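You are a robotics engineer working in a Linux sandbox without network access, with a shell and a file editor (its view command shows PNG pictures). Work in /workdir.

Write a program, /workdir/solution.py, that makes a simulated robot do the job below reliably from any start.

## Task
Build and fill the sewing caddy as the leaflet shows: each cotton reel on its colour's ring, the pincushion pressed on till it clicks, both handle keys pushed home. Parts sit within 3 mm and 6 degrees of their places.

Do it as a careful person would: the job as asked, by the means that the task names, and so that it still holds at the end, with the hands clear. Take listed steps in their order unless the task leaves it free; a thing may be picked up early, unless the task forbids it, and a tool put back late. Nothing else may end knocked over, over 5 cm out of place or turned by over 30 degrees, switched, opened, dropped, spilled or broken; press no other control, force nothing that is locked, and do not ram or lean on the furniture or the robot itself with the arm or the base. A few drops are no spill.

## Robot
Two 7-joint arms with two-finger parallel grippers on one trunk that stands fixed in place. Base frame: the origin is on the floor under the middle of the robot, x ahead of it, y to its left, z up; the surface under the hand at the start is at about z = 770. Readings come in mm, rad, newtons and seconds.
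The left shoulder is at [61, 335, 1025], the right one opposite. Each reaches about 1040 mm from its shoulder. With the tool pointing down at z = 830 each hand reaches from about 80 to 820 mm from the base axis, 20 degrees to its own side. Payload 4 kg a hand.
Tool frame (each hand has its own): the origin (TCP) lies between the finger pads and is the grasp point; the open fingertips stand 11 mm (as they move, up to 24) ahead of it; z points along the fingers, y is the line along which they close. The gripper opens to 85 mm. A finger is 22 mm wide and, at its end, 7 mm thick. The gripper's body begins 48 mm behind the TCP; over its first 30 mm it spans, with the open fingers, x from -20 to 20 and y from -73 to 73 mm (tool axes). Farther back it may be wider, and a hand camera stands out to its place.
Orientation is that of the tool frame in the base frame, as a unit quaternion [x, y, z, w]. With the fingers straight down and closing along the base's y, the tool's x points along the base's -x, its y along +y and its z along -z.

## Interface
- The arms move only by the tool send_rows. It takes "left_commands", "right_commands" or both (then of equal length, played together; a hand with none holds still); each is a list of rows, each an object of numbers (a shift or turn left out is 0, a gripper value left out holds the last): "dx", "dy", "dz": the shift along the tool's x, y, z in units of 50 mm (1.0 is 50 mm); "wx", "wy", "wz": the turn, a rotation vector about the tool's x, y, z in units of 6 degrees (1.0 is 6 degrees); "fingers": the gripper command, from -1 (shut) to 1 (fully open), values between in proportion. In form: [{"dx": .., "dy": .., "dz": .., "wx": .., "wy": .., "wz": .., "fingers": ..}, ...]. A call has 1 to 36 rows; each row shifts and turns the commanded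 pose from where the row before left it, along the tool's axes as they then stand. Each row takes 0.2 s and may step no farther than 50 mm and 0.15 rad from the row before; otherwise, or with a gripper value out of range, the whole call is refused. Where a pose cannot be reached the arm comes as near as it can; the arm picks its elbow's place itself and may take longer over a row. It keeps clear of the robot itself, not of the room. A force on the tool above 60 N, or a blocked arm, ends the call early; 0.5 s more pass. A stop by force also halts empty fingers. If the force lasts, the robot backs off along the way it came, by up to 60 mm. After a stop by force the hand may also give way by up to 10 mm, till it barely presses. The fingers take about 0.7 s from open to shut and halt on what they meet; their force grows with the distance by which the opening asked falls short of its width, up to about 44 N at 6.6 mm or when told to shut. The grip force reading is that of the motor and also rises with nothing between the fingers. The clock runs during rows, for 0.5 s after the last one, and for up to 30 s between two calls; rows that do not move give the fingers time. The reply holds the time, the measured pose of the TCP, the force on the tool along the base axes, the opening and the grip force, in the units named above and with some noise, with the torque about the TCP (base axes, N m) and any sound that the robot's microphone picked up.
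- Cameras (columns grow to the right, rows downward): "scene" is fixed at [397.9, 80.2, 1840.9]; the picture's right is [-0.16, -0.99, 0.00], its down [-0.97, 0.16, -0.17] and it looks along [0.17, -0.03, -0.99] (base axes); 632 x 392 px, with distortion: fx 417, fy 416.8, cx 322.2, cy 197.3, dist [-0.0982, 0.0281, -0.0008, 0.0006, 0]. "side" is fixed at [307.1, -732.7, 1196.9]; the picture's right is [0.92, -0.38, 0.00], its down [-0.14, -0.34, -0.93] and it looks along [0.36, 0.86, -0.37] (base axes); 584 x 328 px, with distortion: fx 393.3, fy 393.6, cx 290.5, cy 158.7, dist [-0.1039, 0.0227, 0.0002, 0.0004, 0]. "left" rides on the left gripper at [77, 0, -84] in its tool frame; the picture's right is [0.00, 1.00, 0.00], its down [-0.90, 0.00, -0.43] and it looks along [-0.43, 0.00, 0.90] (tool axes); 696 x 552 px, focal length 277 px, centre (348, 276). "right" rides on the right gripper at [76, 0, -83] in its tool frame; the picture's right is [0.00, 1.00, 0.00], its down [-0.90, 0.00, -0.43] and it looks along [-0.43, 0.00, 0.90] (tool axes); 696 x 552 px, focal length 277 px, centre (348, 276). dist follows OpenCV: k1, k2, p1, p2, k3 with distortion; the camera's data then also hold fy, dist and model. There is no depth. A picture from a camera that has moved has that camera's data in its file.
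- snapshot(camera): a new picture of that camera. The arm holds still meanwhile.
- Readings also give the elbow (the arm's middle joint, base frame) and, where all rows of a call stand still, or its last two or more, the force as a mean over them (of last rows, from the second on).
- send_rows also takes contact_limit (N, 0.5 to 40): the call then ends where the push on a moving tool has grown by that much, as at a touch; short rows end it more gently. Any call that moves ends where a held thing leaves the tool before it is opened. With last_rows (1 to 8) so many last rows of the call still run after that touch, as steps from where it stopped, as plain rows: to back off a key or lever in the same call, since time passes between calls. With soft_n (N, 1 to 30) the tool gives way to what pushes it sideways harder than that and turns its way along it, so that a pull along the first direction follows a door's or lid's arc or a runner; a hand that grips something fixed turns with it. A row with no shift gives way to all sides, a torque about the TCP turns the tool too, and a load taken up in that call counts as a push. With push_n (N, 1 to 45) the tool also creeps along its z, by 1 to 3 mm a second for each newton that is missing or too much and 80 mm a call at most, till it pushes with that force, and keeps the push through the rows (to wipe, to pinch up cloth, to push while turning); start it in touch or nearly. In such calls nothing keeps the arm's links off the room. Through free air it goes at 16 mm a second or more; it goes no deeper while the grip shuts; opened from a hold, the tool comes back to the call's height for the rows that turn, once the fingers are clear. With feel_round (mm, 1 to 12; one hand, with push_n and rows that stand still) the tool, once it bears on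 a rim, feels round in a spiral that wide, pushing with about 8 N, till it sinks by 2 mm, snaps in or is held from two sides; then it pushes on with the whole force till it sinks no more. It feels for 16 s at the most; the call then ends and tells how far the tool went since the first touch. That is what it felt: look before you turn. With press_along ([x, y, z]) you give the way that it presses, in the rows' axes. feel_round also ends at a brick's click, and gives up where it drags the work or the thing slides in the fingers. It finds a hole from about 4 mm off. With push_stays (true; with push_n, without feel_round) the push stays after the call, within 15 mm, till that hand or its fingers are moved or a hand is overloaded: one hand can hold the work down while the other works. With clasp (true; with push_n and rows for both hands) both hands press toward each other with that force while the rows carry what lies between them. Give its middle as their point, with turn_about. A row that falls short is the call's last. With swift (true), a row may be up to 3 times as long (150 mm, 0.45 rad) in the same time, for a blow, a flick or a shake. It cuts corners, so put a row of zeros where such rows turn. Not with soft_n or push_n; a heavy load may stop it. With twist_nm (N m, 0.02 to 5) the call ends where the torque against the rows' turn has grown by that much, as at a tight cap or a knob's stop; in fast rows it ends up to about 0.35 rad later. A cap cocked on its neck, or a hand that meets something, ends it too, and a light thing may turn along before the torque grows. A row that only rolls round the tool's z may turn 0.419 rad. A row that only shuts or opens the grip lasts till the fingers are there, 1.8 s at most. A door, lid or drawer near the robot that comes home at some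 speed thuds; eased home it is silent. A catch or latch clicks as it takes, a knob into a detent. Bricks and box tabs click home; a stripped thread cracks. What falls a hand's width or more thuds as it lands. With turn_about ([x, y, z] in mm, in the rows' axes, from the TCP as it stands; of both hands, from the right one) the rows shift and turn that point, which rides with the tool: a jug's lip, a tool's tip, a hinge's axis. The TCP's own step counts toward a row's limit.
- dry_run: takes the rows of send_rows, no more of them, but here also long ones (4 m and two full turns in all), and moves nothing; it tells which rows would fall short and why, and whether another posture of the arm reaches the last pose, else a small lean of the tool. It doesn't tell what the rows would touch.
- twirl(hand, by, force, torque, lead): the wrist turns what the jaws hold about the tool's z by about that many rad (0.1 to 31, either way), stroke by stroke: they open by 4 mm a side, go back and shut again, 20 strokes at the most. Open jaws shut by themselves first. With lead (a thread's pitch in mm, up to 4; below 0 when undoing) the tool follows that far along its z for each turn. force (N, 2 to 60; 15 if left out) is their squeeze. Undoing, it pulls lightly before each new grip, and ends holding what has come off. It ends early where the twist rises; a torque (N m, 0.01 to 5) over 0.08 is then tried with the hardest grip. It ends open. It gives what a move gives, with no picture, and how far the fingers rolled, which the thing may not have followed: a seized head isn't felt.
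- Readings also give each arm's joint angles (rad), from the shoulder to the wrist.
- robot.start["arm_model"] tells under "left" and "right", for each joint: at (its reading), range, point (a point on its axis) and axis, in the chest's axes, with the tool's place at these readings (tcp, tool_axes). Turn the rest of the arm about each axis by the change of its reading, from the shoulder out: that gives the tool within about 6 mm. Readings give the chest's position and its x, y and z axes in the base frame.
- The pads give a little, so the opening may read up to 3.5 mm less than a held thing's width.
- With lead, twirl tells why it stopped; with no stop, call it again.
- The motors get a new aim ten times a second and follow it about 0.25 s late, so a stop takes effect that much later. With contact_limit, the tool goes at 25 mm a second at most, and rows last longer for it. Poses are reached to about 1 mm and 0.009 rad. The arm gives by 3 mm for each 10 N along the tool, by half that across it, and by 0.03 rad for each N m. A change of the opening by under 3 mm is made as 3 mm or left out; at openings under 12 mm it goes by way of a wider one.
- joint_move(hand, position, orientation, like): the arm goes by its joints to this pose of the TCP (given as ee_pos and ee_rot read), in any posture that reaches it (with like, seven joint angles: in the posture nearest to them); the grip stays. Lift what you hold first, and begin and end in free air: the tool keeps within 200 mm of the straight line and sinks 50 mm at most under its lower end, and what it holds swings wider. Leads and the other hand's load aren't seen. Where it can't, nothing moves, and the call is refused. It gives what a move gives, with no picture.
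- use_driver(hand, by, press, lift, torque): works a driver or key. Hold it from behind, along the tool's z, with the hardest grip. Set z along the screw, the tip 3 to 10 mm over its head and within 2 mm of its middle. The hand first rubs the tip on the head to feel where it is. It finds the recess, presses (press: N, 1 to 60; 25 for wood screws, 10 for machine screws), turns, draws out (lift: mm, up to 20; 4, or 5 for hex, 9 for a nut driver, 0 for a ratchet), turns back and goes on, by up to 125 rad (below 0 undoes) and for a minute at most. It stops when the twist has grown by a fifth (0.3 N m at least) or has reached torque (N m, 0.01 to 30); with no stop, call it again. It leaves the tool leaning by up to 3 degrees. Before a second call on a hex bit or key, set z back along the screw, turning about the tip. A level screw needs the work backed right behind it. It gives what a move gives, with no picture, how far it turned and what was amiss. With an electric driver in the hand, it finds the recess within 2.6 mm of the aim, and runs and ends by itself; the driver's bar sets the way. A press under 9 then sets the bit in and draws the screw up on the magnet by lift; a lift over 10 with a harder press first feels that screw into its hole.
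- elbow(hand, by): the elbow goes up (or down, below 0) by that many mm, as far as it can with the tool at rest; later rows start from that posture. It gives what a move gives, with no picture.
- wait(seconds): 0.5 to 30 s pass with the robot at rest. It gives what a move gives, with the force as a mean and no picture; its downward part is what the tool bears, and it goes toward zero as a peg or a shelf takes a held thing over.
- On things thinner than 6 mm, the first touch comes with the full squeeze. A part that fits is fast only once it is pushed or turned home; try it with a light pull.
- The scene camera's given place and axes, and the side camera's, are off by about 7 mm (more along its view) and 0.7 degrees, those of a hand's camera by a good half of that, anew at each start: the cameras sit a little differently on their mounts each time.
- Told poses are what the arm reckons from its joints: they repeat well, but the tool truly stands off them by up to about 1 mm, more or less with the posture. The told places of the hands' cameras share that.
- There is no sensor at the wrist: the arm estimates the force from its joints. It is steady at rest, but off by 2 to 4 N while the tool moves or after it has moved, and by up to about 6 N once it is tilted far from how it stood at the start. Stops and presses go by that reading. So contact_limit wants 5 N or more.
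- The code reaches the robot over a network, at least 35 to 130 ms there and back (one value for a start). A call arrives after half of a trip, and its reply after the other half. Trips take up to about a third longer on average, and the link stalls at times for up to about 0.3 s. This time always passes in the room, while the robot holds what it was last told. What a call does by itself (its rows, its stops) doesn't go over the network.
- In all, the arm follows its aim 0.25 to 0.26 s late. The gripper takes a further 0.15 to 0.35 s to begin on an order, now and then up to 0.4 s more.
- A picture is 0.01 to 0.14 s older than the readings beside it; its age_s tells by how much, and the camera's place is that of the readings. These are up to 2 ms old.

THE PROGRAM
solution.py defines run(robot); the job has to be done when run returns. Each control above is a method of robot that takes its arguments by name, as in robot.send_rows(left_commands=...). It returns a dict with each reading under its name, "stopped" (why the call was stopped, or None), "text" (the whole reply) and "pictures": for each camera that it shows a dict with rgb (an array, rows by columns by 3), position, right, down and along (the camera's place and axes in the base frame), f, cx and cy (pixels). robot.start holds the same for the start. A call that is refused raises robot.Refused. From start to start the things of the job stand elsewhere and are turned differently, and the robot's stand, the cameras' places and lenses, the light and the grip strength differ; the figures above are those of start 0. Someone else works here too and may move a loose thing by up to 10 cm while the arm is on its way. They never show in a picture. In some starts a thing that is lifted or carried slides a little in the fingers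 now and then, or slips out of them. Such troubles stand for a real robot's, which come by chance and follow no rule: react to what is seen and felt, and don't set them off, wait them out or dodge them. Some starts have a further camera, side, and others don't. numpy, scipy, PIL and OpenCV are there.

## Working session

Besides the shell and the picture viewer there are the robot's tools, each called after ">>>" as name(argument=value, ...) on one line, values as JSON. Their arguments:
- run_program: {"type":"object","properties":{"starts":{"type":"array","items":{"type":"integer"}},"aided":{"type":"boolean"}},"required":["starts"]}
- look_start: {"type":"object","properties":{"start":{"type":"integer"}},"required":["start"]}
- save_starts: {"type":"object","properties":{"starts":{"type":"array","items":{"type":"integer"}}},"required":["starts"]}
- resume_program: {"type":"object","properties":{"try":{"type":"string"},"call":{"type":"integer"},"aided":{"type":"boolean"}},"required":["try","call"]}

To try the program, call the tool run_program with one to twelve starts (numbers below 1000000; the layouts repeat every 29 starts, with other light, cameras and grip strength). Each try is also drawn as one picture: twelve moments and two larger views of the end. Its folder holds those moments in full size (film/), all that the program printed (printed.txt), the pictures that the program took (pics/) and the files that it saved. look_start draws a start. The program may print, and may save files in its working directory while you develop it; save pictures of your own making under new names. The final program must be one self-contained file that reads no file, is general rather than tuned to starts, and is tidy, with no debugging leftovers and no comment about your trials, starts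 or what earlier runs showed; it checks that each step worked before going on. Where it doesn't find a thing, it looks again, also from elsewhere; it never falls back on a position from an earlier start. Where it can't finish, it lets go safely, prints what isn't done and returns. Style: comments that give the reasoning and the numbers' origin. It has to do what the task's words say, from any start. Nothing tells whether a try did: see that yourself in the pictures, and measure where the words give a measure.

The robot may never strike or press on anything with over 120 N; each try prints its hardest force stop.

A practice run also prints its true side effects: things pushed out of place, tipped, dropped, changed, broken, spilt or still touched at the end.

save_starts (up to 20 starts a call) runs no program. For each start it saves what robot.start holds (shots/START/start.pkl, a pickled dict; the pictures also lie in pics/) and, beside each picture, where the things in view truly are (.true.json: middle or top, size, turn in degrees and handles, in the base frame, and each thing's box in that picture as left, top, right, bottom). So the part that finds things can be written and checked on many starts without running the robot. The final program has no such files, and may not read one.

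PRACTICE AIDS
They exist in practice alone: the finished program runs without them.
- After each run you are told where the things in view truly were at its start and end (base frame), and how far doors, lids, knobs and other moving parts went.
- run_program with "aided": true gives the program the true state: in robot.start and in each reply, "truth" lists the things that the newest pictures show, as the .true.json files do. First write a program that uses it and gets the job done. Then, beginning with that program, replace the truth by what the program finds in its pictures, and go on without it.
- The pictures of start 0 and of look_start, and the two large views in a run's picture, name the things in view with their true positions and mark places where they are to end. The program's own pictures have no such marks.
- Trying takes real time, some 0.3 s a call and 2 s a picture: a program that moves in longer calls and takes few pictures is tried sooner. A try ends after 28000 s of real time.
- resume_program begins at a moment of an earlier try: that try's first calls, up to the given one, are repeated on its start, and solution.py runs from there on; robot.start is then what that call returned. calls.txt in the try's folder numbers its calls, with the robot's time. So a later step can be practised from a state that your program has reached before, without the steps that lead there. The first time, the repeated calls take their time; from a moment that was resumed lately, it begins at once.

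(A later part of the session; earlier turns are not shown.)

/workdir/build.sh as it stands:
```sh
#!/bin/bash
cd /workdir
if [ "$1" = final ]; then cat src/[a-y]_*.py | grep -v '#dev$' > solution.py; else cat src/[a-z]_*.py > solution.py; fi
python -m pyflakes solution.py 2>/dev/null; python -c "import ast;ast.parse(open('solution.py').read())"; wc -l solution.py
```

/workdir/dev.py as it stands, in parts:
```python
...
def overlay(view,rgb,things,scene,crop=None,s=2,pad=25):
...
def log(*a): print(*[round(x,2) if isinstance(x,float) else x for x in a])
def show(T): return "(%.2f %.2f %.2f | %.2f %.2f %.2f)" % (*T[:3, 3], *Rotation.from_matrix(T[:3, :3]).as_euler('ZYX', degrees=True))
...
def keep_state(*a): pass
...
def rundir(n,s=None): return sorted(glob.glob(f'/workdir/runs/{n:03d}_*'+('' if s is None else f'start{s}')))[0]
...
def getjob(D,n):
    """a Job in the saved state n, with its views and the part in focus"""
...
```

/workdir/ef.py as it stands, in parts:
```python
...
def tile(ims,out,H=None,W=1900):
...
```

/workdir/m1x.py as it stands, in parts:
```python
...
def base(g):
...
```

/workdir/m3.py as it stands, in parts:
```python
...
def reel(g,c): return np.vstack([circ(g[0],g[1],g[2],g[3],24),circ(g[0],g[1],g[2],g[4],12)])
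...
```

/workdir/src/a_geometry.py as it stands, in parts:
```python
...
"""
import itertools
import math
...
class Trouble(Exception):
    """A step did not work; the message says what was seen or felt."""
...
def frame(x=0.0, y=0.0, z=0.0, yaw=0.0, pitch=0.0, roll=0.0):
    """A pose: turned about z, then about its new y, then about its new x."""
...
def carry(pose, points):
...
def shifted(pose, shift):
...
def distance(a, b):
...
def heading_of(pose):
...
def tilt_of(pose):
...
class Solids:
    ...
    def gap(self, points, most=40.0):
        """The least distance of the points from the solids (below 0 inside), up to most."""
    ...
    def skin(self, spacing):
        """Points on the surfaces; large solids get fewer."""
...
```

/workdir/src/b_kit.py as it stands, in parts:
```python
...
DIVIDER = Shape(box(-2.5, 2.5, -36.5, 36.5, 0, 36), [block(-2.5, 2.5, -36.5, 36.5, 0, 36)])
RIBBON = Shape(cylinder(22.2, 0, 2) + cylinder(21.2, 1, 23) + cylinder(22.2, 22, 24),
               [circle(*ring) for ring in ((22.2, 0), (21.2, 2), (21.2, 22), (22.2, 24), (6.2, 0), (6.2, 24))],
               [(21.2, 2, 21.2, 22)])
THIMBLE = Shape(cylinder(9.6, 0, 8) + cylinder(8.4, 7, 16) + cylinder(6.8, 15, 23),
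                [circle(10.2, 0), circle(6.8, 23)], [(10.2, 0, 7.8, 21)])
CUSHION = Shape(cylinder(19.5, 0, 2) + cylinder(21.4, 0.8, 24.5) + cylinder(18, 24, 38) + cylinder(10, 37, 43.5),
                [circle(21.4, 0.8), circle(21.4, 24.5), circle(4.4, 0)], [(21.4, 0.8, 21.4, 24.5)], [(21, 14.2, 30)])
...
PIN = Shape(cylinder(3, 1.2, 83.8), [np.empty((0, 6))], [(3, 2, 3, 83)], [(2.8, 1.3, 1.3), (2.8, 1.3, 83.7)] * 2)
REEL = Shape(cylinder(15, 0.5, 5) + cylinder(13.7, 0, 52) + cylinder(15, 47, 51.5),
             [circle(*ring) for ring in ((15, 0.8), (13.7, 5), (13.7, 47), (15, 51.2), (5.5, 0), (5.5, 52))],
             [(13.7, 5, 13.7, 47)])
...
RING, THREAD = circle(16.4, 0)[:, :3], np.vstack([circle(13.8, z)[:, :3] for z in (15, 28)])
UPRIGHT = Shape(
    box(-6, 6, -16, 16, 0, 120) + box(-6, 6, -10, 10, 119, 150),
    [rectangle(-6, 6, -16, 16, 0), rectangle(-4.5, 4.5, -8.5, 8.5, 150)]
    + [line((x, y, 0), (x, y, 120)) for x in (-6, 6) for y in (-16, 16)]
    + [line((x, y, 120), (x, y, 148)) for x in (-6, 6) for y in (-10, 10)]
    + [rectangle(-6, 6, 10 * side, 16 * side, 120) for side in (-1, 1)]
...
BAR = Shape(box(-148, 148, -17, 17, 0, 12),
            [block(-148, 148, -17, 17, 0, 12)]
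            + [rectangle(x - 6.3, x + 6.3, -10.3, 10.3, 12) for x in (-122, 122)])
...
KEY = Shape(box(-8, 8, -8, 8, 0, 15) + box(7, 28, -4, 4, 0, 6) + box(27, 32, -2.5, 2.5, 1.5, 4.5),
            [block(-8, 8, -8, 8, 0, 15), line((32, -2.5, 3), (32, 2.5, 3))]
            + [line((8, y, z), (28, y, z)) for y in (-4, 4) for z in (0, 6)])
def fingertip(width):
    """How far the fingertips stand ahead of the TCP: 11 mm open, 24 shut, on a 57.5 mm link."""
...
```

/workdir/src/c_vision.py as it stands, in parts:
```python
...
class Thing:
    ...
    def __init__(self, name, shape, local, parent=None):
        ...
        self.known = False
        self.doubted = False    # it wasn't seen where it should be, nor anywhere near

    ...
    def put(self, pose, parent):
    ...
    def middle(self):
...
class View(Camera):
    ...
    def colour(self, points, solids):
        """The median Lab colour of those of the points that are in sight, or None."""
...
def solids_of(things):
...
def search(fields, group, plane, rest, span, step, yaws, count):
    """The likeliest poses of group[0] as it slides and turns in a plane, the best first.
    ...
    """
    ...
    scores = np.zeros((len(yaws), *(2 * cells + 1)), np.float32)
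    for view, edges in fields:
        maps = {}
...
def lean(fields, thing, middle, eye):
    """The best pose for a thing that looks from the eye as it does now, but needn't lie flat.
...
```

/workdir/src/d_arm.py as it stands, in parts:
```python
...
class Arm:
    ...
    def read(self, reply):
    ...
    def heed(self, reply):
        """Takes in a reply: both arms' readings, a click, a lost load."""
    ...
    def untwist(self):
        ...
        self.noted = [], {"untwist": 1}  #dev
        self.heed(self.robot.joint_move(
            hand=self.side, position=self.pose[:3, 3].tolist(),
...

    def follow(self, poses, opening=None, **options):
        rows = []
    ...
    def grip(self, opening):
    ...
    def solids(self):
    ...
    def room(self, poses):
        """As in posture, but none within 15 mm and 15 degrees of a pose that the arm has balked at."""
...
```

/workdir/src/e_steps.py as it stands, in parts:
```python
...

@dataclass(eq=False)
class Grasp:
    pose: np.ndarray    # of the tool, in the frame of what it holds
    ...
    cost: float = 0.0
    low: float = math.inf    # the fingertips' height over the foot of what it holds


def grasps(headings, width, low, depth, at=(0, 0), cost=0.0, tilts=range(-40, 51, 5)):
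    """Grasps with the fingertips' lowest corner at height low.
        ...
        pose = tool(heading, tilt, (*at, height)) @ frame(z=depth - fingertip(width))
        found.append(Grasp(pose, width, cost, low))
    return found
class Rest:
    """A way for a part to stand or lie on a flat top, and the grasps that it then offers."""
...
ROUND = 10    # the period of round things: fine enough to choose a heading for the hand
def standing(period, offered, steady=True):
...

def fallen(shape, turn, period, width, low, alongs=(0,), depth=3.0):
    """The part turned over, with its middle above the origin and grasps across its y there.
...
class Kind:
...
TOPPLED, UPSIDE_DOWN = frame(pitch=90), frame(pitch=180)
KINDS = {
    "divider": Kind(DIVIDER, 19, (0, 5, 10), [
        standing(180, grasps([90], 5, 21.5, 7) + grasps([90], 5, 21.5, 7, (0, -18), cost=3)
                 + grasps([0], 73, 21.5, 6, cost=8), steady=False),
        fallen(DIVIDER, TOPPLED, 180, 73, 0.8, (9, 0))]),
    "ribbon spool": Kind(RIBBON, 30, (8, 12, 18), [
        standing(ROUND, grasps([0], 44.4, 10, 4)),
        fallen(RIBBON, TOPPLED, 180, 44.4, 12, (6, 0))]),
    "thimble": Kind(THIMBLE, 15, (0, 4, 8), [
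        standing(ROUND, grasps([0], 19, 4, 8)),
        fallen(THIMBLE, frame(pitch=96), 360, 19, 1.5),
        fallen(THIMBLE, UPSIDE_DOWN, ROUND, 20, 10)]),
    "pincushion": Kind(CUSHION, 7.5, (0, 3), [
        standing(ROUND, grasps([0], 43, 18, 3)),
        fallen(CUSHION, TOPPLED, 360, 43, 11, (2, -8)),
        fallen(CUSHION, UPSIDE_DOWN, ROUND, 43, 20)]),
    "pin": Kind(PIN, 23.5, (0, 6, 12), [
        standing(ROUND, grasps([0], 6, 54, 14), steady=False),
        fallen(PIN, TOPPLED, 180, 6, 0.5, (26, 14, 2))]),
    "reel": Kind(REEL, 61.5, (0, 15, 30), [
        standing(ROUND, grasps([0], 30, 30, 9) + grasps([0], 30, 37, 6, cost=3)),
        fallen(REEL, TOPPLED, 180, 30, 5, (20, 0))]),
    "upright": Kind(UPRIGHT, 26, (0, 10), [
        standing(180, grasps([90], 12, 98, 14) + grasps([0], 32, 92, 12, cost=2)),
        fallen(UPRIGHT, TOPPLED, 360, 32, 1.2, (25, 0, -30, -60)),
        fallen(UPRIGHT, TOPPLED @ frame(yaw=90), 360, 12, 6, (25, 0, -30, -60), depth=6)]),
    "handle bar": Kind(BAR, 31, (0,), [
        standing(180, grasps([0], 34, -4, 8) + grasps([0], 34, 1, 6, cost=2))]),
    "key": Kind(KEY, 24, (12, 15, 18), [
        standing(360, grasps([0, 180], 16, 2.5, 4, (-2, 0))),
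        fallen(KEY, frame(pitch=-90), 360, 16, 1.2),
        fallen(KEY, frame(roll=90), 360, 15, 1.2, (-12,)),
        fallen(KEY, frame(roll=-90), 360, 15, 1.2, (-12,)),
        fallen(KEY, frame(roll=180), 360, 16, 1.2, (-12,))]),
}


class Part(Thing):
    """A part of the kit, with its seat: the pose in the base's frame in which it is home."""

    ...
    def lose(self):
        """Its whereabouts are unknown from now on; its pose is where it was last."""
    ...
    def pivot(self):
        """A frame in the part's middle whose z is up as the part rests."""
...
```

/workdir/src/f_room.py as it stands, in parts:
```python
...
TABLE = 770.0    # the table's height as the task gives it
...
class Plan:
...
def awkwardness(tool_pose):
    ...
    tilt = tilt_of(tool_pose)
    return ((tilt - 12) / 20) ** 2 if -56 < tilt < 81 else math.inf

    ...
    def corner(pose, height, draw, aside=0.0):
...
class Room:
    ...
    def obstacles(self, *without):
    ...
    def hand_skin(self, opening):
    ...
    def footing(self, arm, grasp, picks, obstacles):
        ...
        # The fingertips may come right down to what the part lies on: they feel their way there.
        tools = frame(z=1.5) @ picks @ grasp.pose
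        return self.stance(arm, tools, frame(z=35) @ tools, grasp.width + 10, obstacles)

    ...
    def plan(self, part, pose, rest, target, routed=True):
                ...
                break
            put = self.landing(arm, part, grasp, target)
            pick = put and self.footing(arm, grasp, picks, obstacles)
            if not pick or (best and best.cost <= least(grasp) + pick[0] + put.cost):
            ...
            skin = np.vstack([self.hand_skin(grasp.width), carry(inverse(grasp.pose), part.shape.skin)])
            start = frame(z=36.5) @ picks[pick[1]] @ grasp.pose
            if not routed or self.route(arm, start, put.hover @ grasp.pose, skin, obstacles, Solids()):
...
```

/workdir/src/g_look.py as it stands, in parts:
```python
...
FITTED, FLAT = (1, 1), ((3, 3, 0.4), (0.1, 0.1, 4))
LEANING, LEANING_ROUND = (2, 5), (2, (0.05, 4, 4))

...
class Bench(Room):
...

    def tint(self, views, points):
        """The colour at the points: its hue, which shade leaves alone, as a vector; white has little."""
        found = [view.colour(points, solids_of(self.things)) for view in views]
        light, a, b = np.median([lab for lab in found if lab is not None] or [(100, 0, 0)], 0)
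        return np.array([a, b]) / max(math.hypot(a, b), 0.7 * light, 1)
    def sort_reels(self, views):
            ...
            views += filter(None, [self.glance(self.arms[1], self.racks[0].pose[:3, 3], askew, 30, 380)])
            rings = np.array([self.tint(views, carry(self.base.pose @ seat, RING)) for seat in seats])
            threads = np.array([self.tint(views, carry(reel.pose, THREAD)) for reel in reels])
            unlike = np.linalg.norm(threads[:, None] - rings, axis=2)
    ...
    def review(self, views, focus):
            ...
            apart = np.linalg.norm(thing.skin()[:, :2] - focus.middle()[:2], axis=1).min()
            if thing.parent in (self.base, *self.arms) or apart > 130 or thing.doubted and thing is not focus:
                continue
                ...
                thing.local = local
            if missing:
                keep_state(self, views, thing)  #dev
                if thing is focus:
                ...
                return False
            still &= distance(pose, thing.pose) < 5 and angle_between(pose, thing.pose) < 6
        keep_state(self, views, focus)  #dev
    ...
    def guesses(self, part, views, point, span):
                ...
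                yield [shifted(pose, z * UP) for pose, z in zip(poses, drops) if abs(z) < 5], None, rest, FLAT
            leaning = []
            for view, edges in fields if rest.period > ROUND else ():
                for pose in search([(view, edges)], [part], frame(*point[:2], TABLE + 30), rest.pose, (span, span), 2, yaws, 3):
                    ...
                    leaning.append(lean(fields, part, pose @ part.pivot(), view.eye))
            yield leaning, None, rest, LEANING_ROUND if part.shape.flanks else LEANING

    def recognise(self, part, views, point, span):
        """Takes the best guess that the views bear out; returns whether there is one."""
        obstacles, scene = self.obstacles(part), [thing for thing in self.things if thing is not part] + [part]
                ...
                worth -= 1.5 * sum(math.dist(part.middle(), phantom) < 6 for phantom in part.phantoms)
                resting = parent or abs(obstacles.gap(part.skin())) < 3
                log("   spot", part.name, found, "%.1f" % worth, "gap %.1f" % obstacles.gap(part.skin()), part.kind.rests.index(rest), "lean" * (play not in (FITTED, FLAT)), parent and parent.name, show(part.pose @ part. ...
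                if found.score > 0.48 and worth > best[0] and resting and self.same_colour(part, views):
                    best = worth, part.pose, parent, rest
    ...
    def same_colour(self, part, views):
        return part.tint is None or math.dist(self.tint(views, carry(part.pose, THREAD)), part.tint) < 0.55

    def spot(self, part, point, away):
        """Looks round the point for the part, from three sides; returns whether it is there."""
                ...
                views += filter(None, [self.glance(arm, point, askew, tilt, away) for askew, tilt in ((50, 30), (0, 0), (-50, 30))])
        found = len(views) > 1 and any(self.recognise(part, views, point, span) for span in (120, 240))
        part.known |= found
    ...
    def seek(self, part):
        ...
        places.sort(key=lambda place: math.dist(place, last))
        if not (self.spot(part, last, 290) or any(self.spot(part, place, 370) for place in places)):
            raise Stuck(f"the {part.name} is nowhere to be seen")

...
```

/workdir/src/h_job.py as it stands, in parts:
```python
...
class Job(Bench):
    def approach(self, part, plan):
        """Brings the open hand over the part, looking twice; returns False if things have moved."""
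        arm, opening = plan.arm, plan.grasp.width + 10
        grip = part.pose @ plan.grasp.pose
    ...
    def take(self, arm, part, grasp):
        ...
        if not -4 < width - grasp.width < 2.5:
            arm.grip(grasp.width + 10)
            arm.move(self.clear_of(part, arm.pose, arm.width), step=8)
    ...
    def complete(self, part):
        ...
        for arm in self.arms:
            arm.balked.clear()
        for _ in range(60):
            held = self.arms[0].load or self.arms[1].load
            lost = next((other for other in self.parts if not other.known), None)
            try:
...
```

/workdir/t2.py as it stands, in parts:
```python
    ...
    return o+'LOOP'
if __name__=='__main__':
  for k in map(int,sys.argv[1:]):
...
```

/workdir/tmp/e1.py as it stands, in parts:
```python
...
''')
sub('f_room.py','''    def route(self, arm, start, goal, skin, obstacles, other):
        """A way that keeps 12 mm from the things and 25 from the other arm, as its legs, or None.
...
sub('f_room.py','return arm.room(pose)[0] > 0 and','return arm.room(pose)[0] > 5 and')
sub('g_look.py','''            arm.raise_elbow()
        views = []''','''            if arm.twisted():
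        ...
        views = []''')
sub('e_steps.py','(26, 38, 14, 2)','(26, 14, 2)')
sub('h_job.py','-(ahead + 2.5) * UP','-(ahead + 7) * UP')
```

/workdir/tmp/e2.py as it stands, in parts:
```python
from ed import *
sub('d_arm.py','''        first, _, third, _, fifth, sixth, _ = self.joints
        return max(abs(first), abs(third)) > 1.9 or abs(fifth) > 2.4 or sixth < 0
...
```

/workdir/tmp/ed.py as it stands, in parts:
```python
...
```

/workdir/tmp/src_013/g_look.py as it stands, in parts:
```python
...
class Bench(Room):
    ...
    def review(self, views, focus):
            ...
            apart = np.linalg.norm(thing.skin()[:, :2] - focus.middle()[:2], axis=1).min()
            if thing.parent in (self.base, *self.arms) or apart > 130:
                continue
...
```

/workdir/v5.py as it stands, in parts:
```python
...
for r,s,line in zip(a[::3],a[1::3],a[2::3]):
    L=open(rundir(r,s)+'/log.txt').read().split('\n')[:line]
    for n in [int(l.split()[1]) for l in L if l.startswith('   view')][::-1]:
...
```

```bash
cd /workdir/tmp; cat > e4.py <<'E'
from ed import *
sub('e_steps.py','''    low: float = math.inf    # the fingertips' height over the foot of what it holds
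''','''    low: float = math.inf    # the fingertips' height over the foot of what it holds
    play: float = 10.0       # how much wider than that the fingers come down
''')
span('e_steps.py','def fallen(','@dataclass(eq=False)\nclass Kind','''def fallen(shape, turn, period, low, across, spots=(0,), endwise=None):
    """The part turned over, with its middle above the origin.

    It offers grasps across its y, where it is so wide, at the spots along its x.  Against a
    wall, a grasp from end to end may serve, or one with the fingers barely open.
    """
    pose = turn @ frame(*-shape.middle)
    pose[2, 3] -= carry(pose, shape.skin)[:, 2].min()
    top = carry(pose, shape.skin)[:, 2].max()
    offers = [((0, 180), across, spot, abs(spot - spots[0]) / 20) for spot in spots]
    offers += [((90, -90), endwise, 0, 6)] if endwise else []
    offered = []
    for headings, width, spot, cost in offers:
        pad = np.array([(x, 0, fingertip(width) - back) for x in range(-11, 12) for back in range(12)])
        # A hand that leans one way as it takes the part and the other way as it lets go turns it
        # through a right angle.  Then only a corner of each pad touches: that goes to the spot.
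        for grasp in grasps(headings, width, low, 3, tilts=range(-50, 61, 10)):
            points = carry(grasp.pose, pad)
            x, y, _ = points[points[:, 2] < top].mean(0)
            offered += [Grasp(shifted(grasp.pose, (spot - x, -y, 0)), width, cost + 10 - play, low, play)
                        for play in (10, 4)]
    return Rest(pose, period, offered)


''')
span('e_steps.py','KINDS = {','class Part(','''KINDS = {
    "divider": Kind(DIVIDER, 19, (0, 5, 10), [
        standing(180, grasps([90], 5, 21.5, 7) + grasps([90], 5, 21.5, 7, (0, -18), cost=3)
                 + grasps([0], 73, 21.5, 6, cost=8), steady=False),
        fallen(DIVIDER, TOPPLED, 180, 0.8, 73, (11, 0), 36)]),
    "ribbon spool": Kind(RIBBON, 30, (8, 12, 18), [
        standing(ROUND, grasps([0], 44.4, 10, 4)),
        fallen(RIBBON, TOPPLED, 180, 12, 44.4, (6, 0), 24)]),
    "thimble": Kind(THIMBLE, 15, (0, 4, 8), [
        standing(ROUND, grasps([0], 19, 4, 8)),
        fallen(THIMBLE, frame(pitch=96), 360, 1.5, 19, (0,), 23),
        fallen(THIMBLE, UPSIDE_DOWN, ROUND, 10, 20)]),
    "pincushion": Kind(CUSHION, 7.5, (0, 3), [
        standing(ROUND, grasps([0], 43, 18, 3)),
        fallen(CUSHION, TOPPLED, 360, 11, 43, (-2, -9), 43),
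        fallen(CUSHION, UPSIDE_DOWN, ROUND, 20, 43)]),
    "pin": Kind(PIN, 23.5, (0, 6, 12), [
        standing(ROUND, grasps([0], 6, 54, 14), steady=False),
        fallen(PIN, TOPPLED, 180, 0.5, 6, (26, 33, 14, 2))]),
    "reel": Kind(REEL, 61.5, (0, 15, 30), [
        standing(ROUND, grasps([0], 30, 30, 9) + grasps([0], 30, 37, 6, cost=3)),
        fallen(REEL, TOPPLED, 180, 5, 30, (20, 0), 52)]),
    "upright": Kind(UPRIGHT, 26, (0, 10), [
        standing(180, grasps([90], 12, 98, 14) + grasps([0], 32, 92, 12, cost=2)),
        fallen(UPRIGHT, TOPPLED, 360, 1.2, 32, (25, 0, -30, -62)),
        fallen(UPRIGHT, TOPPLED @ frame(yaw=90), 360, 6, 12, (25, 0, -30, -62))]),
    "handle bar": Kind(BAR, 31, (0,), [
        standing(180, grasps([0], 34, -4, 8) + grasps([0], 34, 1, 6, cost=2)),
        fallen(BAR, frame(), 180, 1.2, 34, (0, 50, 100, 138))]),
    "key": Kind(KEY, 24, (12, 15, 18), [
        standing(360, grasps([0, 180], 16, 2.5, 4, (-2, 0))),
        fallen(KEY, frame(pitch=-90), 360, 1.2, 16, (0,), 15),
        fallen(KEY, frame(roll=90), 360, 1.2, 15, (-12,), 40),
        fallen(KEY, frame(roll=-90), 360, 1.2, 15, (-12,), 40),
        fallen(KEY, frame(roll=180), 360, 1.2, 16, (-12,), 40)]),
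}


''')
sub('f_room.py','if -56 < tilt < 81 else','if -56 < tilt < 81 and abs(tool_pose[2, 1]) < 0.6 else')
sub('f_room.py','frame(z=35) @ tools, grasp.width + 10, obstacles)','frame(z=35) @ tools, grasp.width + grasp.play, obstacles)')
sub('h_job.py','plan.arm, plan.grasp.width + 10','plan.arm, plan.grasp.width + plan.grasp.play')
sub('h_job.py','arm.grip(grasp.width + 10)','arm.grip(grasp.width + grasp.play)')
E
python e4.py; cd ..; cat > t15.py <<'E'
# t15.py RUN START STATE ...: follow the planner's chain of relays
import dev
from dev import *
dev.log=lambda *a:None
def chain(j,p):
    out=[];t=time.time()
    for _ in range(5):
        pl=j.plan(p,p.pose,p.rest,j.seating(p)) or j.plan_relay(p)
        if not pl: b=j.blocker(p);out.append(f'NONE({b and b.name})');break
        la=pl.target.landings[pl.arm,pl.grasp]
        out.append('%s w%g p%g %.0f>%.0f c%.0f r%d%s'%(pl.arm.side[0],pl.grasp.width,pl.grasp.play,tilt_of(pl.pick@pl.grasp.pose),tilt_of(la.goal@pl.grasp.pose),pl.cost,p.kind.rests.index(pl.target.rest),' SEAT s%g'%la.short if pl.target.seated else ' @%.0f,%.0f'%tuple(la.goal[:2,3])))
        if pl.target.seated: break
        p.put(la.goal,None);p.rest=pl.target.rest
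    return out,time.time()-t
if __name__=='__main__':
  a=list(map(int,sys.argv[1:]))
  for r,s,n in zip(a[::3],a[1::3],a[2::3]):
    if n>1000:
        L=open(rundir(r,s)+'/log.txt').read().split('\n')[:n]
        n=next(k for k in [int(l.split()[1]) for l in L if l.startswith('   view')][::-1] if glob.glob(rundir(r,s)+'/s%03d.pkl'%k))
    j,V,p=getjob(rundir(r,s),n);p.known=True
    if p.shape is BAR: p.rest=p.kind.rests[1]
    print(s,n,p.name,p.kind.rests.index(p.rest),*chain(j,p))
E
python t15.py 15 43 121 15 43 173 15 1 176 15 34 305 15 42 2342 15 41 1700
```

```text
43 121 reel 1 ['r w52 p10 10>10 c7 r1 @443,127', 'l w30 p10 -20>70 c11 r0 SEAT s0'] 1.5386645793914795
43 173 handle bar 1 ['r w34 p10 10>10 c9 r0 SEAT s0'] 0.3380699157714844
1 176 reel 1 ['r w52 p10 10>10 c6 r1 @587,-17', 'l w30 p10 40>-50 c17 r0 SEAT s0'] 2.156377077102661
34 305 key 2 ['NONE(None)'] 4.289557218551636
42 254 key 2 ['l w15 p10 8>10 c3 r2 @420,-126', 'l w15 p10 10>10 c4 r2 @420,-126', 'l w15 p10 10>10 c4 r2 @420,-126', 'l w15 p10 10>10 c4 r2 @420,-126', 'l w15 p10 10>10 c4 r2 @420,-126'] 12.081762313842773
41 310 key 4 ['l w16 p10 39>-50 c18 r4 @400,152', 'r w16 p10 10>10 c4 r4 @406,150', 'r w16 p10 10>10 c4 r4 @406,150', 'r w16 p10 10>10 c4 r4 @406,150', 'r w16 p10 10>10 c4 r4 @406,150'] 13.222374439239502
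```

```bash
cd /workdir/tmp; cat > e5.py <<'E'
from ed import *
sub('e_steps.py','''    play: float = 10.0       # how much wider than that the fingers come down
''','''    play: float = 10.0       # how much wider than the part the fingers come down
    final: bool = True       # whether it will do for seating the part
''')
sub('e_steps.py','def grasps(headings, width, low, depth, at=(0, 0), cost=0.0, tilts=range(-40, 51, 5)):','def grasps(headings, width, low, depth, at=(0, 0), cost=0.0, tilts=range(-40, 51, 5), **more):')
sub('e_steps.py','found.append(Grasp(pose, width, cost, low))','found.append(Grasp(pose, width, cost, low, **more))')
span('e_steps.py','    top = carry(pose, shape.skin)[:, 2].max()','@dataclass(eq=False)\nclass Kind','''    corner = carry(pose, shape.skin).max(0)
    offers = [((0, 180), across, spot, abs(spot - spots[0]) / 20) for spot in spots]
    offers += [((90, -90), endwise, 0, 6)] if endwise else []
    offered = []
    for (headings, width, spot, cost), play in itertools.product(offers, (10, 4)):
        pad = np.array([(x, 0, fingertip(width) - back) for x in range(-11, 12) for back in range(12)])
        # A hand that leans one way as it takes the part and the other way as it lets go turns it
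        # through a right angle.  Only a corner of each pad then touches, and must not miss.
        for grasp in grasps(headings, width, low, 3, (spot, 0), cost + 10 - play, range(-50, 61, 5), play=play):
            points = carry(grasp.pose, pad)
            touch, inner = points[points[:, 2] < corner[2]].mean(0), np.maximum(corner - 6, 0)
            offered.append(replace(grasp, pose=shifted(grasp.pose, (np.clip(touch, -inner, inner) - touch) * [1, 1, 0])))
    return Rest(pose, period, offered)


''')
sub('e_steps.py','(11, 0), 36)','(9, 0), 36)')
sub('e_steps.py','(26, 33, 14, 2)','(26, 36, 14, 2)')
sub('e_steps.py','(-12,), 40)','(-12,))',3)
sub('e_steps.py','''        standing(180, grasps([0], 34, -4, 8) + grasps([0], 34, 1, 6, cost=2)),
        fallen(BAR, frame(), 180, 1.2, 34, (0, 50, 100, 138))]),''','''        standing(180, grasps([0], 34, -4, 8) + grasps([0], 34, 1, 6, cost=2) + [
            grasp for x in (-138, -100, -50, 50, 100, 138)
            for grasp in grasps([0], 34, 1, 6, (x, 0), abs(x) / 10, (0, 15, 30), final=False)])]),''')
sub('f_room.py','''            put = self.landing(arm, part, grasp, target)
''','''            put = (grasp.final or not target.seated) and self.landing(arm, part, grasp, target)
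''')
E
python e5.py; cd ..; sed -i '/p.shape is BAR/d' t15.py; python t15.py 15 43 121 15 43 173 15 1 176 15 34 305 15 42 2342 15 41 1700
```

```text
43 121 reel 1 ['r w52 p10 5>5 c7 r1 @443,127', 'l w30 p10 -25>65 c11 r0 SEAT s0'] 2.6571195125579834
43 173 handle bar 0 ['r w34 p10 0>0 c19 r0 @420,140', 'r w34 p10 15>15 c4 r0 SEAT s0'] 1.5414676666259766
1 176 reel 1 ['r w52 p10 10>10 c6 r1 @587,-17', 'l w30 p10 40>-50 c17 r0 SEAT s0'] 3.4594311714172363
34 305 key 2 ['NONE(None)'] 4.128785610198975
42 254 key 2 ['l w15 p10 8>10 c3 r2 @420,-126', 'l w15 p10 10>10 c4 r2 @420,-126', 'l w15 p10 10>10 c4 r2 @420,-126', 'l w15 p10 10>10 c4 r2 @420,-126', 'l w15 p10 10>10 c4 r2 @420,-126'] 10.640492916107178
41 310 key 4 ['l w16 p10 39>40 c12 r1 @424,-134', 'r w16 p10 0>0 c4 r1 @426,-136', 'r w16 p10 0>0 c4 r1 @426,-136', 'r w16 p10 0>0 c4 r1 @426,-136', 'r w16 p10 0>0 c4 r1 @426,-136'] 16.06655788421631
```

```bash
cd /workdir/tmp; cat > e6.py <<'E'
from ed import *
sub('e_steps.py','(-12,))','(-12, -8))',3)
sub('e_steps.py','16, (0,), 15)','16, (0, -4), 15)')
sub('e_steps.py','np.maximum(corner - 6, 0)','np.maximum(corner - 4, 0)')
E
python e6.py; cd ..; python t15.py 15 34 305 15 42 2342 15 41 1700; python - <<'E'
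import dev
from dev import *
j,V,p=getjob(rundir(15,34),305);p.known=True
for t in j.things:
    if t is not p and t.solids().gap(p.skin(),100)<100: print(t.name,t.solids().gap(p.skin(),100),show(t.pose))
print(show(p.pose))
ob=j.obstacles(p)
for g in p.rest.grasps[::3]:
    T=frame(z=1.5)@p.pose@g.pose
    if g.play==4 and g.cost<6.1: print('%.0f %.0f gap %.1f'%(tilt_of(T),heading_of(T),ob.gap(carry(T,j.hand_skin(g.width+g.play)))),[round(a.room(T)[0]) for a in j.arms],end=' | ')
E
```

```text
34 305 key 2 ['NONE(None)'] 7.964309215545654
42 254 key 2 ['l w15 p10 8>10 c3 r2 @420,-126', 'r w15 p10 -40>50 c20 r1 @416,134', 'l w16 p10 -40>50 c21 r0 @420,-140', 'r w16 p10 0>-0 c9 r0 SEAT s12'] 9.927980184555054
41 310 key 4 ['l w16 p10 39>40 c10 r1 @424,-134', 'l w16 p10 45>-45 c24 r0 @400,140', 'r w16 p10 0>-0 c5 r0 SEAT s12'] 4.665020704269409
base 38.30324376627416 (558.77 127.53 806.03 | -58.44 0.06 -0.02)
wood rack 5.714710501151046 (642.47 438.85 795.88 | -105.38 -0.05 -0.02)
pin 89.07667072559259 (548.55 233.94 782.62 | -58.44 0.06 -0.02)
reel 80.22480477530164 (548.57 233.93 806.12 | -58.44 0.06 -0.02)
upright 93.07932439002755 (494.79 231.67 780.17 | -58.44 0.06 -0.02)
(546.36 332.23 776.71 | 128.40 -1.94 92.43)
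-38 128 gap -6.2 [73, -190] | -23 128 gap -4.5 [49, -162] | -8 128 gap -2.3 [54, -136] | 7 128 gap -0.2 [18, -113] | 22 128 gap 0.2 [1, -97] | 37 128 gap 0.2 [-6, -89] | 52 128 gap -10.0 [-4, -88] | -52 -52 gap -10.0 [7, -88] | -37 -52 gap 0.2 [40, -89] | -22 -52 gap 0.2 [72, -97] | -7 -52 gap -0.2 [103, -113] | 8 -52 gap -2.3 [69, -136] | 23 -52 gap -4.5 [49, -162] | 38 -52 gap -6.2 [7, -190] | 53 -52 gap -8.2 [-31, -218] | 
```

```bash
cd /workdir/tmp; cat > e7.py <<'E'
from ed import *
sub('f_room.py','tools = frame(z=1.5) @ picks @ grasp.pose','tools = frame(z=3) @ picks @ grasp.pose')
sub('f_room.py','start = frame(z=36.5) @','start = frame(z=38) @')
sub('g_look.py','''LEANING, LEANING_ROUND = (2, 5), (2, (0.05, 4, 4))''','''LEANING, LEANING_LYING, LEANING_STANDING = (2, 5), (2, (0.05, 4, 4)), (2, (6, 6, 0.05))''')
sub('g_look.py','for view, edges in fields if rest.period > ROUND else ():','for view, edges in fields:')
sub('g_look.py','''            yield leaning, None, rest, LEANING_ROUND if part.shape.flanks else LEANING
''','''            play = LEANING_STANDING if rest.period == ROUND else LEANING_LYING if part.shape.flanks else LEANING
            yield leaning, None, rest, play
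''')
sub('g_look.py','''                resting = parent or abs(obstacles.gap(part.skin())) < 3
''','''                # It has to touch something, and to lean by less than 55 degrees from this rest.
                resting = parent or abs(obstacles.gap(part.skin())) < 3 and (part.pose @ part.pivot())[2, 2] > 0.57
''')
sub('g_look.py','''apart > 130 or thing.doubted and thing is not focus:''','''apart > 130:''')
span('g_look.py','''            if missing:
                keep_state''','''            still &= distance''','''            if missing and thing is focus:
                keep_state(self, views, thing)  #dev
                thing.lose()
                raise Trouble(f"the {thing.name} isn't where it was")
            if missing and not thing.doubted:
                keep_state(self, views, thing)  #dev
                if isinstance(thing, Part):
                    self.spot(thing, thing.middle(), 290)
                else:
                    self.hunt(thing, views, self.arms)
                thing.doubted = distance(pose, thing.pose) < 5
                return False
''')
sub('c_vision.py',"it wasn't seen where it should be, nor anywhere near","a picture missed it, but a second look found it nowhere else")
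sub('h_job.py','''            arm.balked.clear()
''','''            arm.balked.clear()
        for thing in self.things:
            thing.doubted = False
''')
span('d_arm.py','''        self.heed(self.robot.joint_move(''','''    def follow''','''        with contextlib.suppress(self.robot.Refused):
            self.heed(self.robot.joint_move(
                hand=self.side, position=self.pose[:3, 3].tolist(),
                orientation=Rotation.from_matrix(self.pose[:3, :3]).as_quat().tolist(),
                like=[first, 0.4, 0, 1.4, 0, 1.3, last]))

''')
sub('a_geometry.py','import itertools','import contextlib\nimport itertools')
# a closer, more lenient second look where it fell
sub('g_look.py','def recognise(self, part, views, point, span):','def recognise(self, part, views, point, span, least):')
sub('g_look.py','"""Takes the best guess that the views bear out; returns whether there is one."""','"""Takes the best guess that scores at least so much; returns whether there is one."""')
sub('g_look.py','if found.score > 0.48 and worth','if found.score > least and worth')
sub('g_look.py','def spot(self, part, point, away):','def spot(self, part, point, away, least=0.48):')
sub('g_look.py','self.recognise(part, views, point, span) for span','self.recognise(part, views, point, span, least) for span')
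sub('g_look.py','''        if not (self.spot(part, last, 290) or any(self.spot(part, place, 370) for place in places)):
''','''        # Half in a pocket, or on wood of its own colour, a part shows fewer of its edges.
        if not (self.spot(part, last, 290) or self.spot(part, last, 240, 0.42)
                or any(self.spot(part, place, 370) for place in places)):
''')
E
python e7.py; cd ..; cat > t11.py <<'E'
import dev,re
from dev import *
from t15 import chain
# t11.py RUN START STATE ...: recognise again (STATE>1000 or negative: log line)
dev.log=lambda *a:print(*a) if a[0]=='SPOT' else None
a=list(map(int,sys.argv[1:]));ims=[]
for r,s,n in zip(a[::3],a[1::3],a[2::3]):
    if n<0:
        L=open(rundir(r,s)+'/log.txt').read().split('\n')[:-n]
        n=next(k for k in [int(l.split()[1]) for l in L if l.startswith('   view')][::-1] if glob.glob(rundir(r,s)+'/s%03d.pkl'%k))
    j,V,p=getjob(rundir(r,s),n);t=time.time()
    c=np.append(p.middle()[:2],790);p.known=False
    print(s,n,j.recognise(p,V,c,120,.48),time.time()-t);p.known=True
    ims+=[overlay(v,v.rgb,[p],j.things,s=3,pad=25) for v in V]
    print(chain(j,p))
tile(ims,'tmp/o.png',W=1500)
E
python t11.py 15 34 66 15 41 -420 15 41 -290 15 34 305 15 34 -986
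```

```text
SPOT pincushion 3.0 0.12/265 (489.85 168.82 864.78 | -58.14 0.03 -0.23) 0 None
34 66 False 18.42870855331421
(['l w43 p10 10>10 c1 r0 SEAT s0'], 0.19443368911743164)
SPOT pincushion 13.5 0.65/256 (532.76 -115.70 841.09 | 0.20 2.37 9.68) 0 None
41 81 True 18.7547824382782
(['l w43 p10 7>15 c1 r0 SEAT s0'], 0.2172245979309082)
SPOT pincushion 14.7 0.67/258 (532.73 -115.47 840.63 | 7.69 1.26 12.07) 0 None
41 54 True 17.27061653137207
(['l w43 p10 5>15 c1 r0 SEAT s0'], 0.19112706184387207)
SPOT key 17.4 0.73/262 (544.78 346.30 776.87 | 128.43 -2.08 2.42) 2 None
34 305 True 14.833882093429565
(['NONE(None)'], 7.707777738571167)
SPOT reel 3.0 0.69/245 (625.86 -165.66 820.18 | -13.94 89.24 -176.60) 1 None
34 198 False 11.968293905258179
(['NONE(None)'], 1.5172853469848633)
```

View /workdir/tmp/o.png

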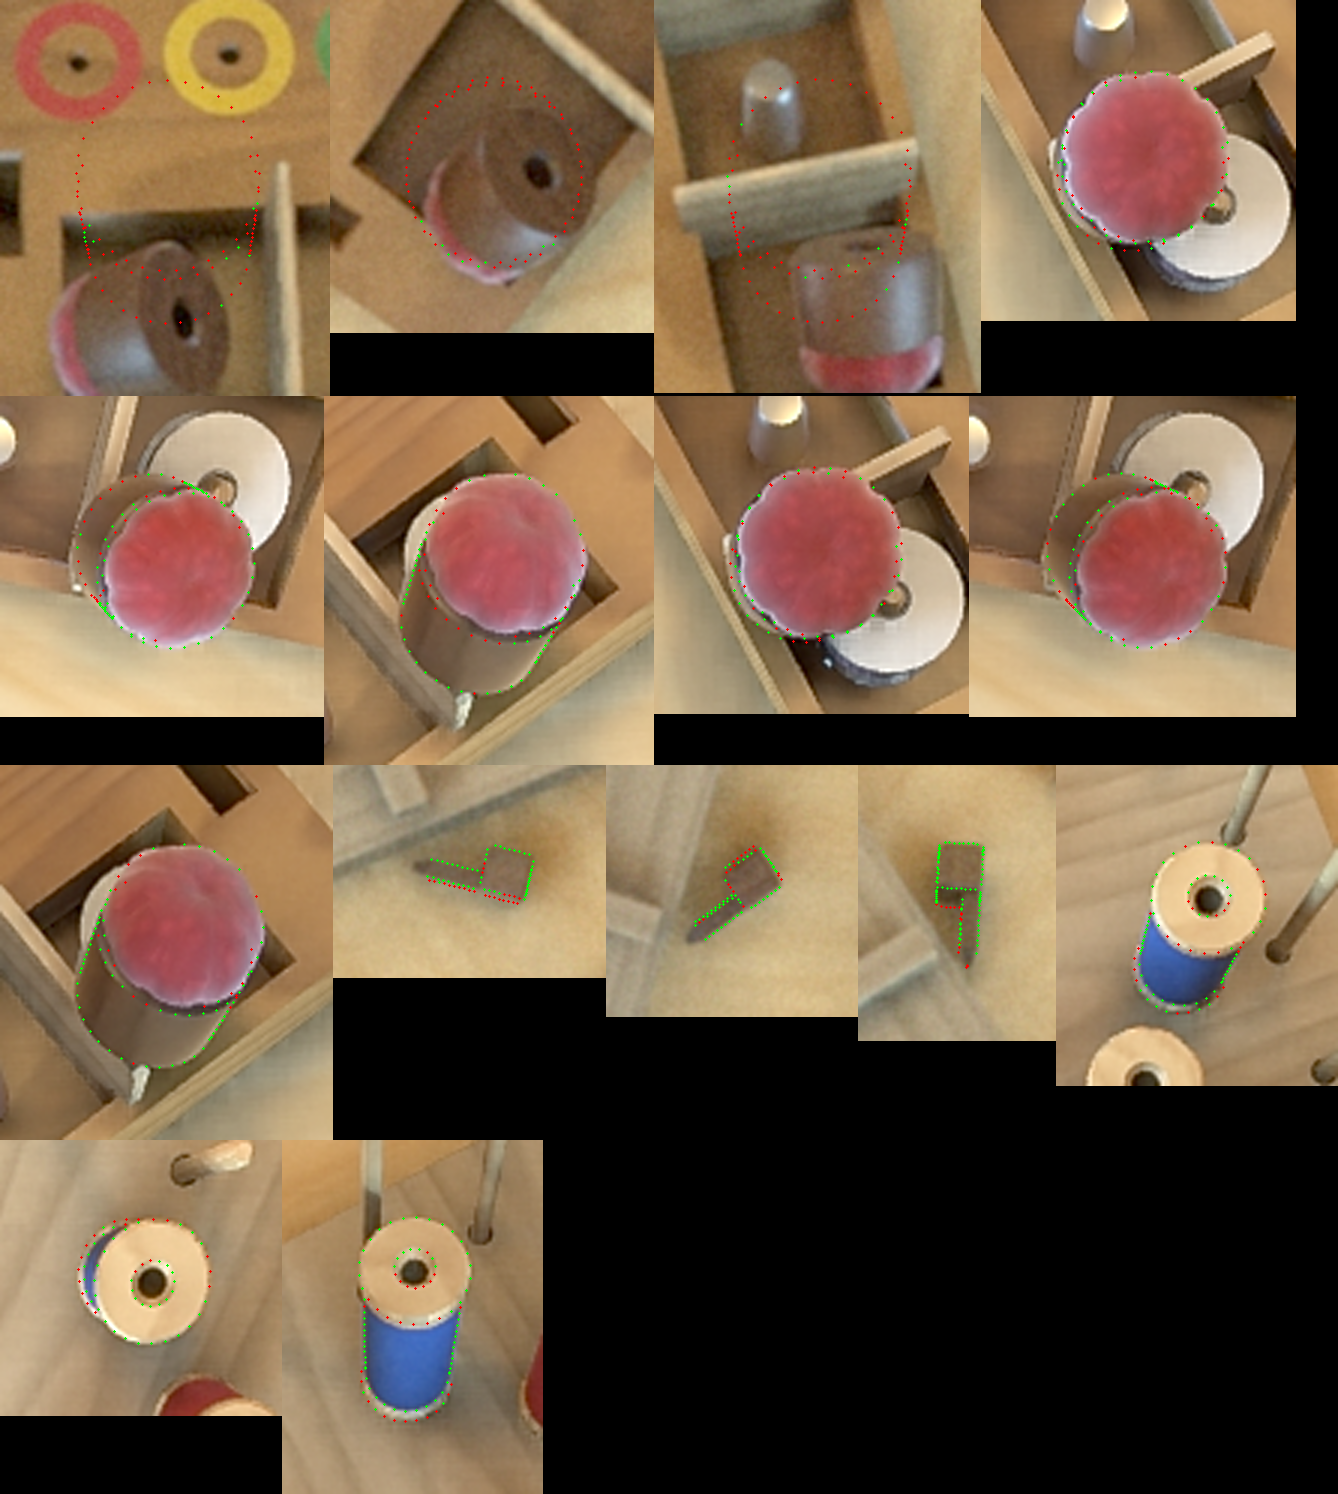

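```bash
cd /workdir; python - <<'E'
import dev
from dev import *
for s,n in ((34,198),(34,66)):
    j,V,p=getjob(rundir(15,s),n);c=np.append(p.middle()[:2],790);p.known=False
    if n==198: print([(t.name,t.middle().round()) for t in j.parts if t.known and math.dist(t.middle(),p.middle())<70])
    j.recognise(p,V,c,120,.48)
j,V,p=getjob(rundir(15,34),305);p.known=True
ob=j.obstacles(p)
for g in p.rest.grasps[::2]:
    T=frame(z=3)@p.pose@g.pose
    if g.play==4 and abs(heading_of(T)+52)<20: print('%.0f %.0f gap %.1f'%(tilt_of(T),heading_of(T),ob.gap(carry(T,j.hand_skin(g.width+g.play)))),round(j.arms[0].room(T)[0]),j.footing(j.arms[0],g,np.array([p.pose]),ob),end=' | ')
E
```

```text
[('pin', array([ 658., -129.,  817.])), ('pin', array([ 658., -171.,  817.])), ('pin', array([ 658., -213.,  817.])), ('reel', array([ 593., -206.,  820.]))]
   spot reel 0.63/220 12.3 gap -1.2 0  None (625.83 -165.66 818.37 | 0.73 -0.07 -0.00)
   spot reel 0.59/158 9.2 gap -5.1 0  None (534.89 -97.77 819.76 | 9.57 -0.07 -0.02)
   spot reel 0.69/244 14.6 gap 0.4 0 lean None (625.86 -165.66 820.12 | 7.75 -0.79 -0.34)
   spot reel 0.70/247 15.0 gap 0.3 0 lean None (625.89 -165.67 820.05 | 0.00 -0.82 -0.11)
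   spot reel 0.69/246 14.6 gap 0.4 0 lean None (625.86 -165.66 820.14 | 7.75 -0.76 -0.37)
   spot reel 0.47/240 6.4 gap -0.4 1 lean None (623.88 -168.38 820.68 | 60.11 -82.22 -14.98)
   spot reel 0.69/246 15.4 gap 0.4 1 lean None (625.86 -165.65 820.16 | -12.61 89.19 -171.55)
SPOT reel 3.0 0.69/245 (625.86 -165.66 820.18 | -13.94 89.24 -176.60) 1 None
SPOT pincushion 3.0 0.12/265 (489.85 168.82 864.78 | -58.14 0.03 -0.23) 0 None
-47 -52 gap -8.6 18 None | -37 -52 gap 0.4 39 None | -27 -52 gap 0.7 61 None | -17 -52 gap 0.2 82 None | -7 -52 gap -0.2 102 None | 3 -52 gap -1.4 84 None | 13 -52 gap -3.0 58 None | 23 -52 gap -3.6 50 None | 33 -52 gap -4.9 26 None | 43 -52 gap -6.6 -7 None | 53 -52 gap -7.1 -30 None | -47 -52 gap -5.4 19 None | -37 -52 gap -1.0 40 None | -27 -52 gap -1.6 62 None | -17 -52 gap -2.1 83 None | -7 -52 gap -2.6 103 None | 3 -52 gap -3.5 83 None | 13 -52 gap -4.7 58 None | 23 -52 gap -5.6 50 None | 33 -52 gap -6.4 25 None | 43 -52 gap -6.9 -8 None | 53 -52 gap -8.8 -30 None | 
```

```bash
cd /workdir/tmp; cat > e8.py <<'E'
from ed import *
sub('g_look.py','''    def tint(self, views, points):
        """The colour at the points: its hue, which shade leaves alone, as a vector; white has little."""
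        found = [view.colour(points, solids_of(self.things)) for view in views]
''','''    def tint(self, views, thing, points):
        """The colour at a thing's points: its hue, which shade leaves alone, as a vector; white has little."""
        found = [view.colour(carry(thing.pose, points), solids_of(self.things + [thing])) for view in views]
''')
sub('g_look.py','self.tint(views, carry(self.base.pose @ seat, RING))','self.tint(views, self.base, carry(seat, RING))')
sub('g_look.py','self.tint(views, carry(reel.pose, THREAD))','self.tint(views, reel, THREAD)')
sub('g_look.py','self.tint(views, carry(part.pose, THREAD))','self.tint(views, part, THREAD)')
span('g_look.py','''            leaning = []
''','''            play = LEANING_STANDING''','''            # A stout round part looks quite different once its axis slopes.
            slopes = (0, -35, 35) if part.shape in (RIBBON, THIMBLE, CUSHION, REEL) and rest.period > ROUND else (0,)
            plane, leaning = frame(*point[:2], TABLE + 30), []
            for (view, edges), slope in itertools.product(fields, slopes):
                sloping = frame(pitch=slope) @ rest.pose
                for pose in search([(view, edges)], [part], plane, sloping, (span, span), 2, yaws, 3):
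                    part.put(pose, None)
                    leaning.append(lean(fields, part, pose @ part.pivot(), view.eye))
''')
E
python e8.py; cd ..; python t11.py 15 34 66 15 34 198 15 42 155
```

```text
SPOT pincushion 8.6 0.52/295 (472.53 172.59 815.08 | 118.90 38.82 -0.97) 1 None
34 66 True 32.10089111328125
(['r w43 p10 1>40 c4 r1 @411,281', 'l w43 p10 -50>40 c27 r0 SEAT s0'], 6.61294960975647)
SPOT reel 15.0 0.70/247 (625.89 -165.67 820.05 | 0.00 -0.82 -0.11) 0 None
34 198 True 23.977781057357788
(['l w30 p10 21>20 c0 r0 SEAT s0'], 0.22696375846862793)
SPOT reel 17.2 0.76/209 (620.21 14.64 820.72 | 116.84 0.00 -0.00) 1 None
42 155 True 23.61464285850525
(['NONE(None)'], 43.34202980995178)
```

```bash
cd /workdir; ./build.sh; tail -3 solution.py; rm -rf tmp/src_016; cp -r src tmp/src_016; df -h . | tail -1; (timeout 500 python t2.py 2>&1 | tail -32 | cut -c1-200)
```

```text
2098 solution.py
    except Exception:
        log(traceback.format_exc()); print(traceback.format_exc()[-600:])
    log('END real', time.time() - _T0, 'cpu', time.process_time())
/dev/vda        252G  4.4G   77G   6% /
```

```bash
cd /workdir; cat t2.py | head -50
```

```text
from dev import *
class Rb:
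    def __init__(s,k): s.start=load(f'shots/{k}/start.pkl')
def truth(k):
    T=[]
    for c in ('scene','left','right','side'):
        try: T+=json.load(open(f'shots/{k}/pics/000_{c}.true.json'))['things']
        except FileNotFoundError: pass
    return T
def setup(k,cls=None):
    T=truth(k);f=lambda n:[t for t in T if t['name']==n]
    R=(cls or Room)(Rb(k))
    b=f('sewing caddy base')[0];R.base.local=frame(*b['centre'][:2],806,b['yaw'])
    b=f('red cotton reel')[0];R.racks[0].local=frame(*b['centre'][:2],794,b['yaw'])@frame(-36,-35)
    b=f('caddy handle bar')[0];R.racks[1].local=frame(*b['centre'][:2],796,b['yaw']-90)@frame(-68,0)
    U=[]
    for t in f('caddy upright'):
        if not any(abs(t['centre'][0]-u['centre'][0])+abs(t['centre'][1]-u['centre'][1])<5 for u in U): U.append(t)
    for p,t in zip([p for p in R.parts if p.name=='upright'],U): p.put(frame(*t['centre'][:2],t['foot_top_z'][0],t['yaw']),None)
    for t in (R.base,*R.racks,*R.parts): t.known=True
    far=max(carry(R.base.pose,BASE.skin)[:,0].max()+10,815)
    R.fixed=box(250,1500,-1000,1000,700,770)+box(0,60,-320,200,0,320).at(frame(far,0,770,pitch=24))
    return R
def chain(R,p):
    o=''
    for i in range(4):
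        pl=R.plan(p,p.pose,p.rest,R.seating(p)) or R.plan_relay(p)
        if not pl: return o+'NONE'
        L=R.landing(pl.arm,p,pl.grasp,pl.target)
        o+=f"{pl.arm.side[0]}{tilt_of(pl.pick@pl.grasp.pose):.0f}"+(f",{tilt_of(L.goal@pl.grasp.pose):.0f}" if p.rest is not pl.target.rest else '')+f"/{pl.cost:.0f}"+(f's{L.short}' if L.short!=pl.target.shorts[0] else '')
        if pl.target.seated: return o
        o+='>';p.put(L.goal,None);p.rest=pl.target.rest
    return o+'LOOP'
if __name__=='__main__':
  for k in map(int,sys.argv[1:]):
    R=setup(k);o=[];t=time.time()
    for step in R.steps:
      for p in sorted(step,key=lambda p:-(R.base.pose@p.seat)[0,3]):
        o.append(p.name[:3]+':'+chain(R,p))
        p.put(R.base.pose@p.seat,R.base)
    print(k,' '.join(o),'%.0fs'%(time.time()-t),flush=True)
```

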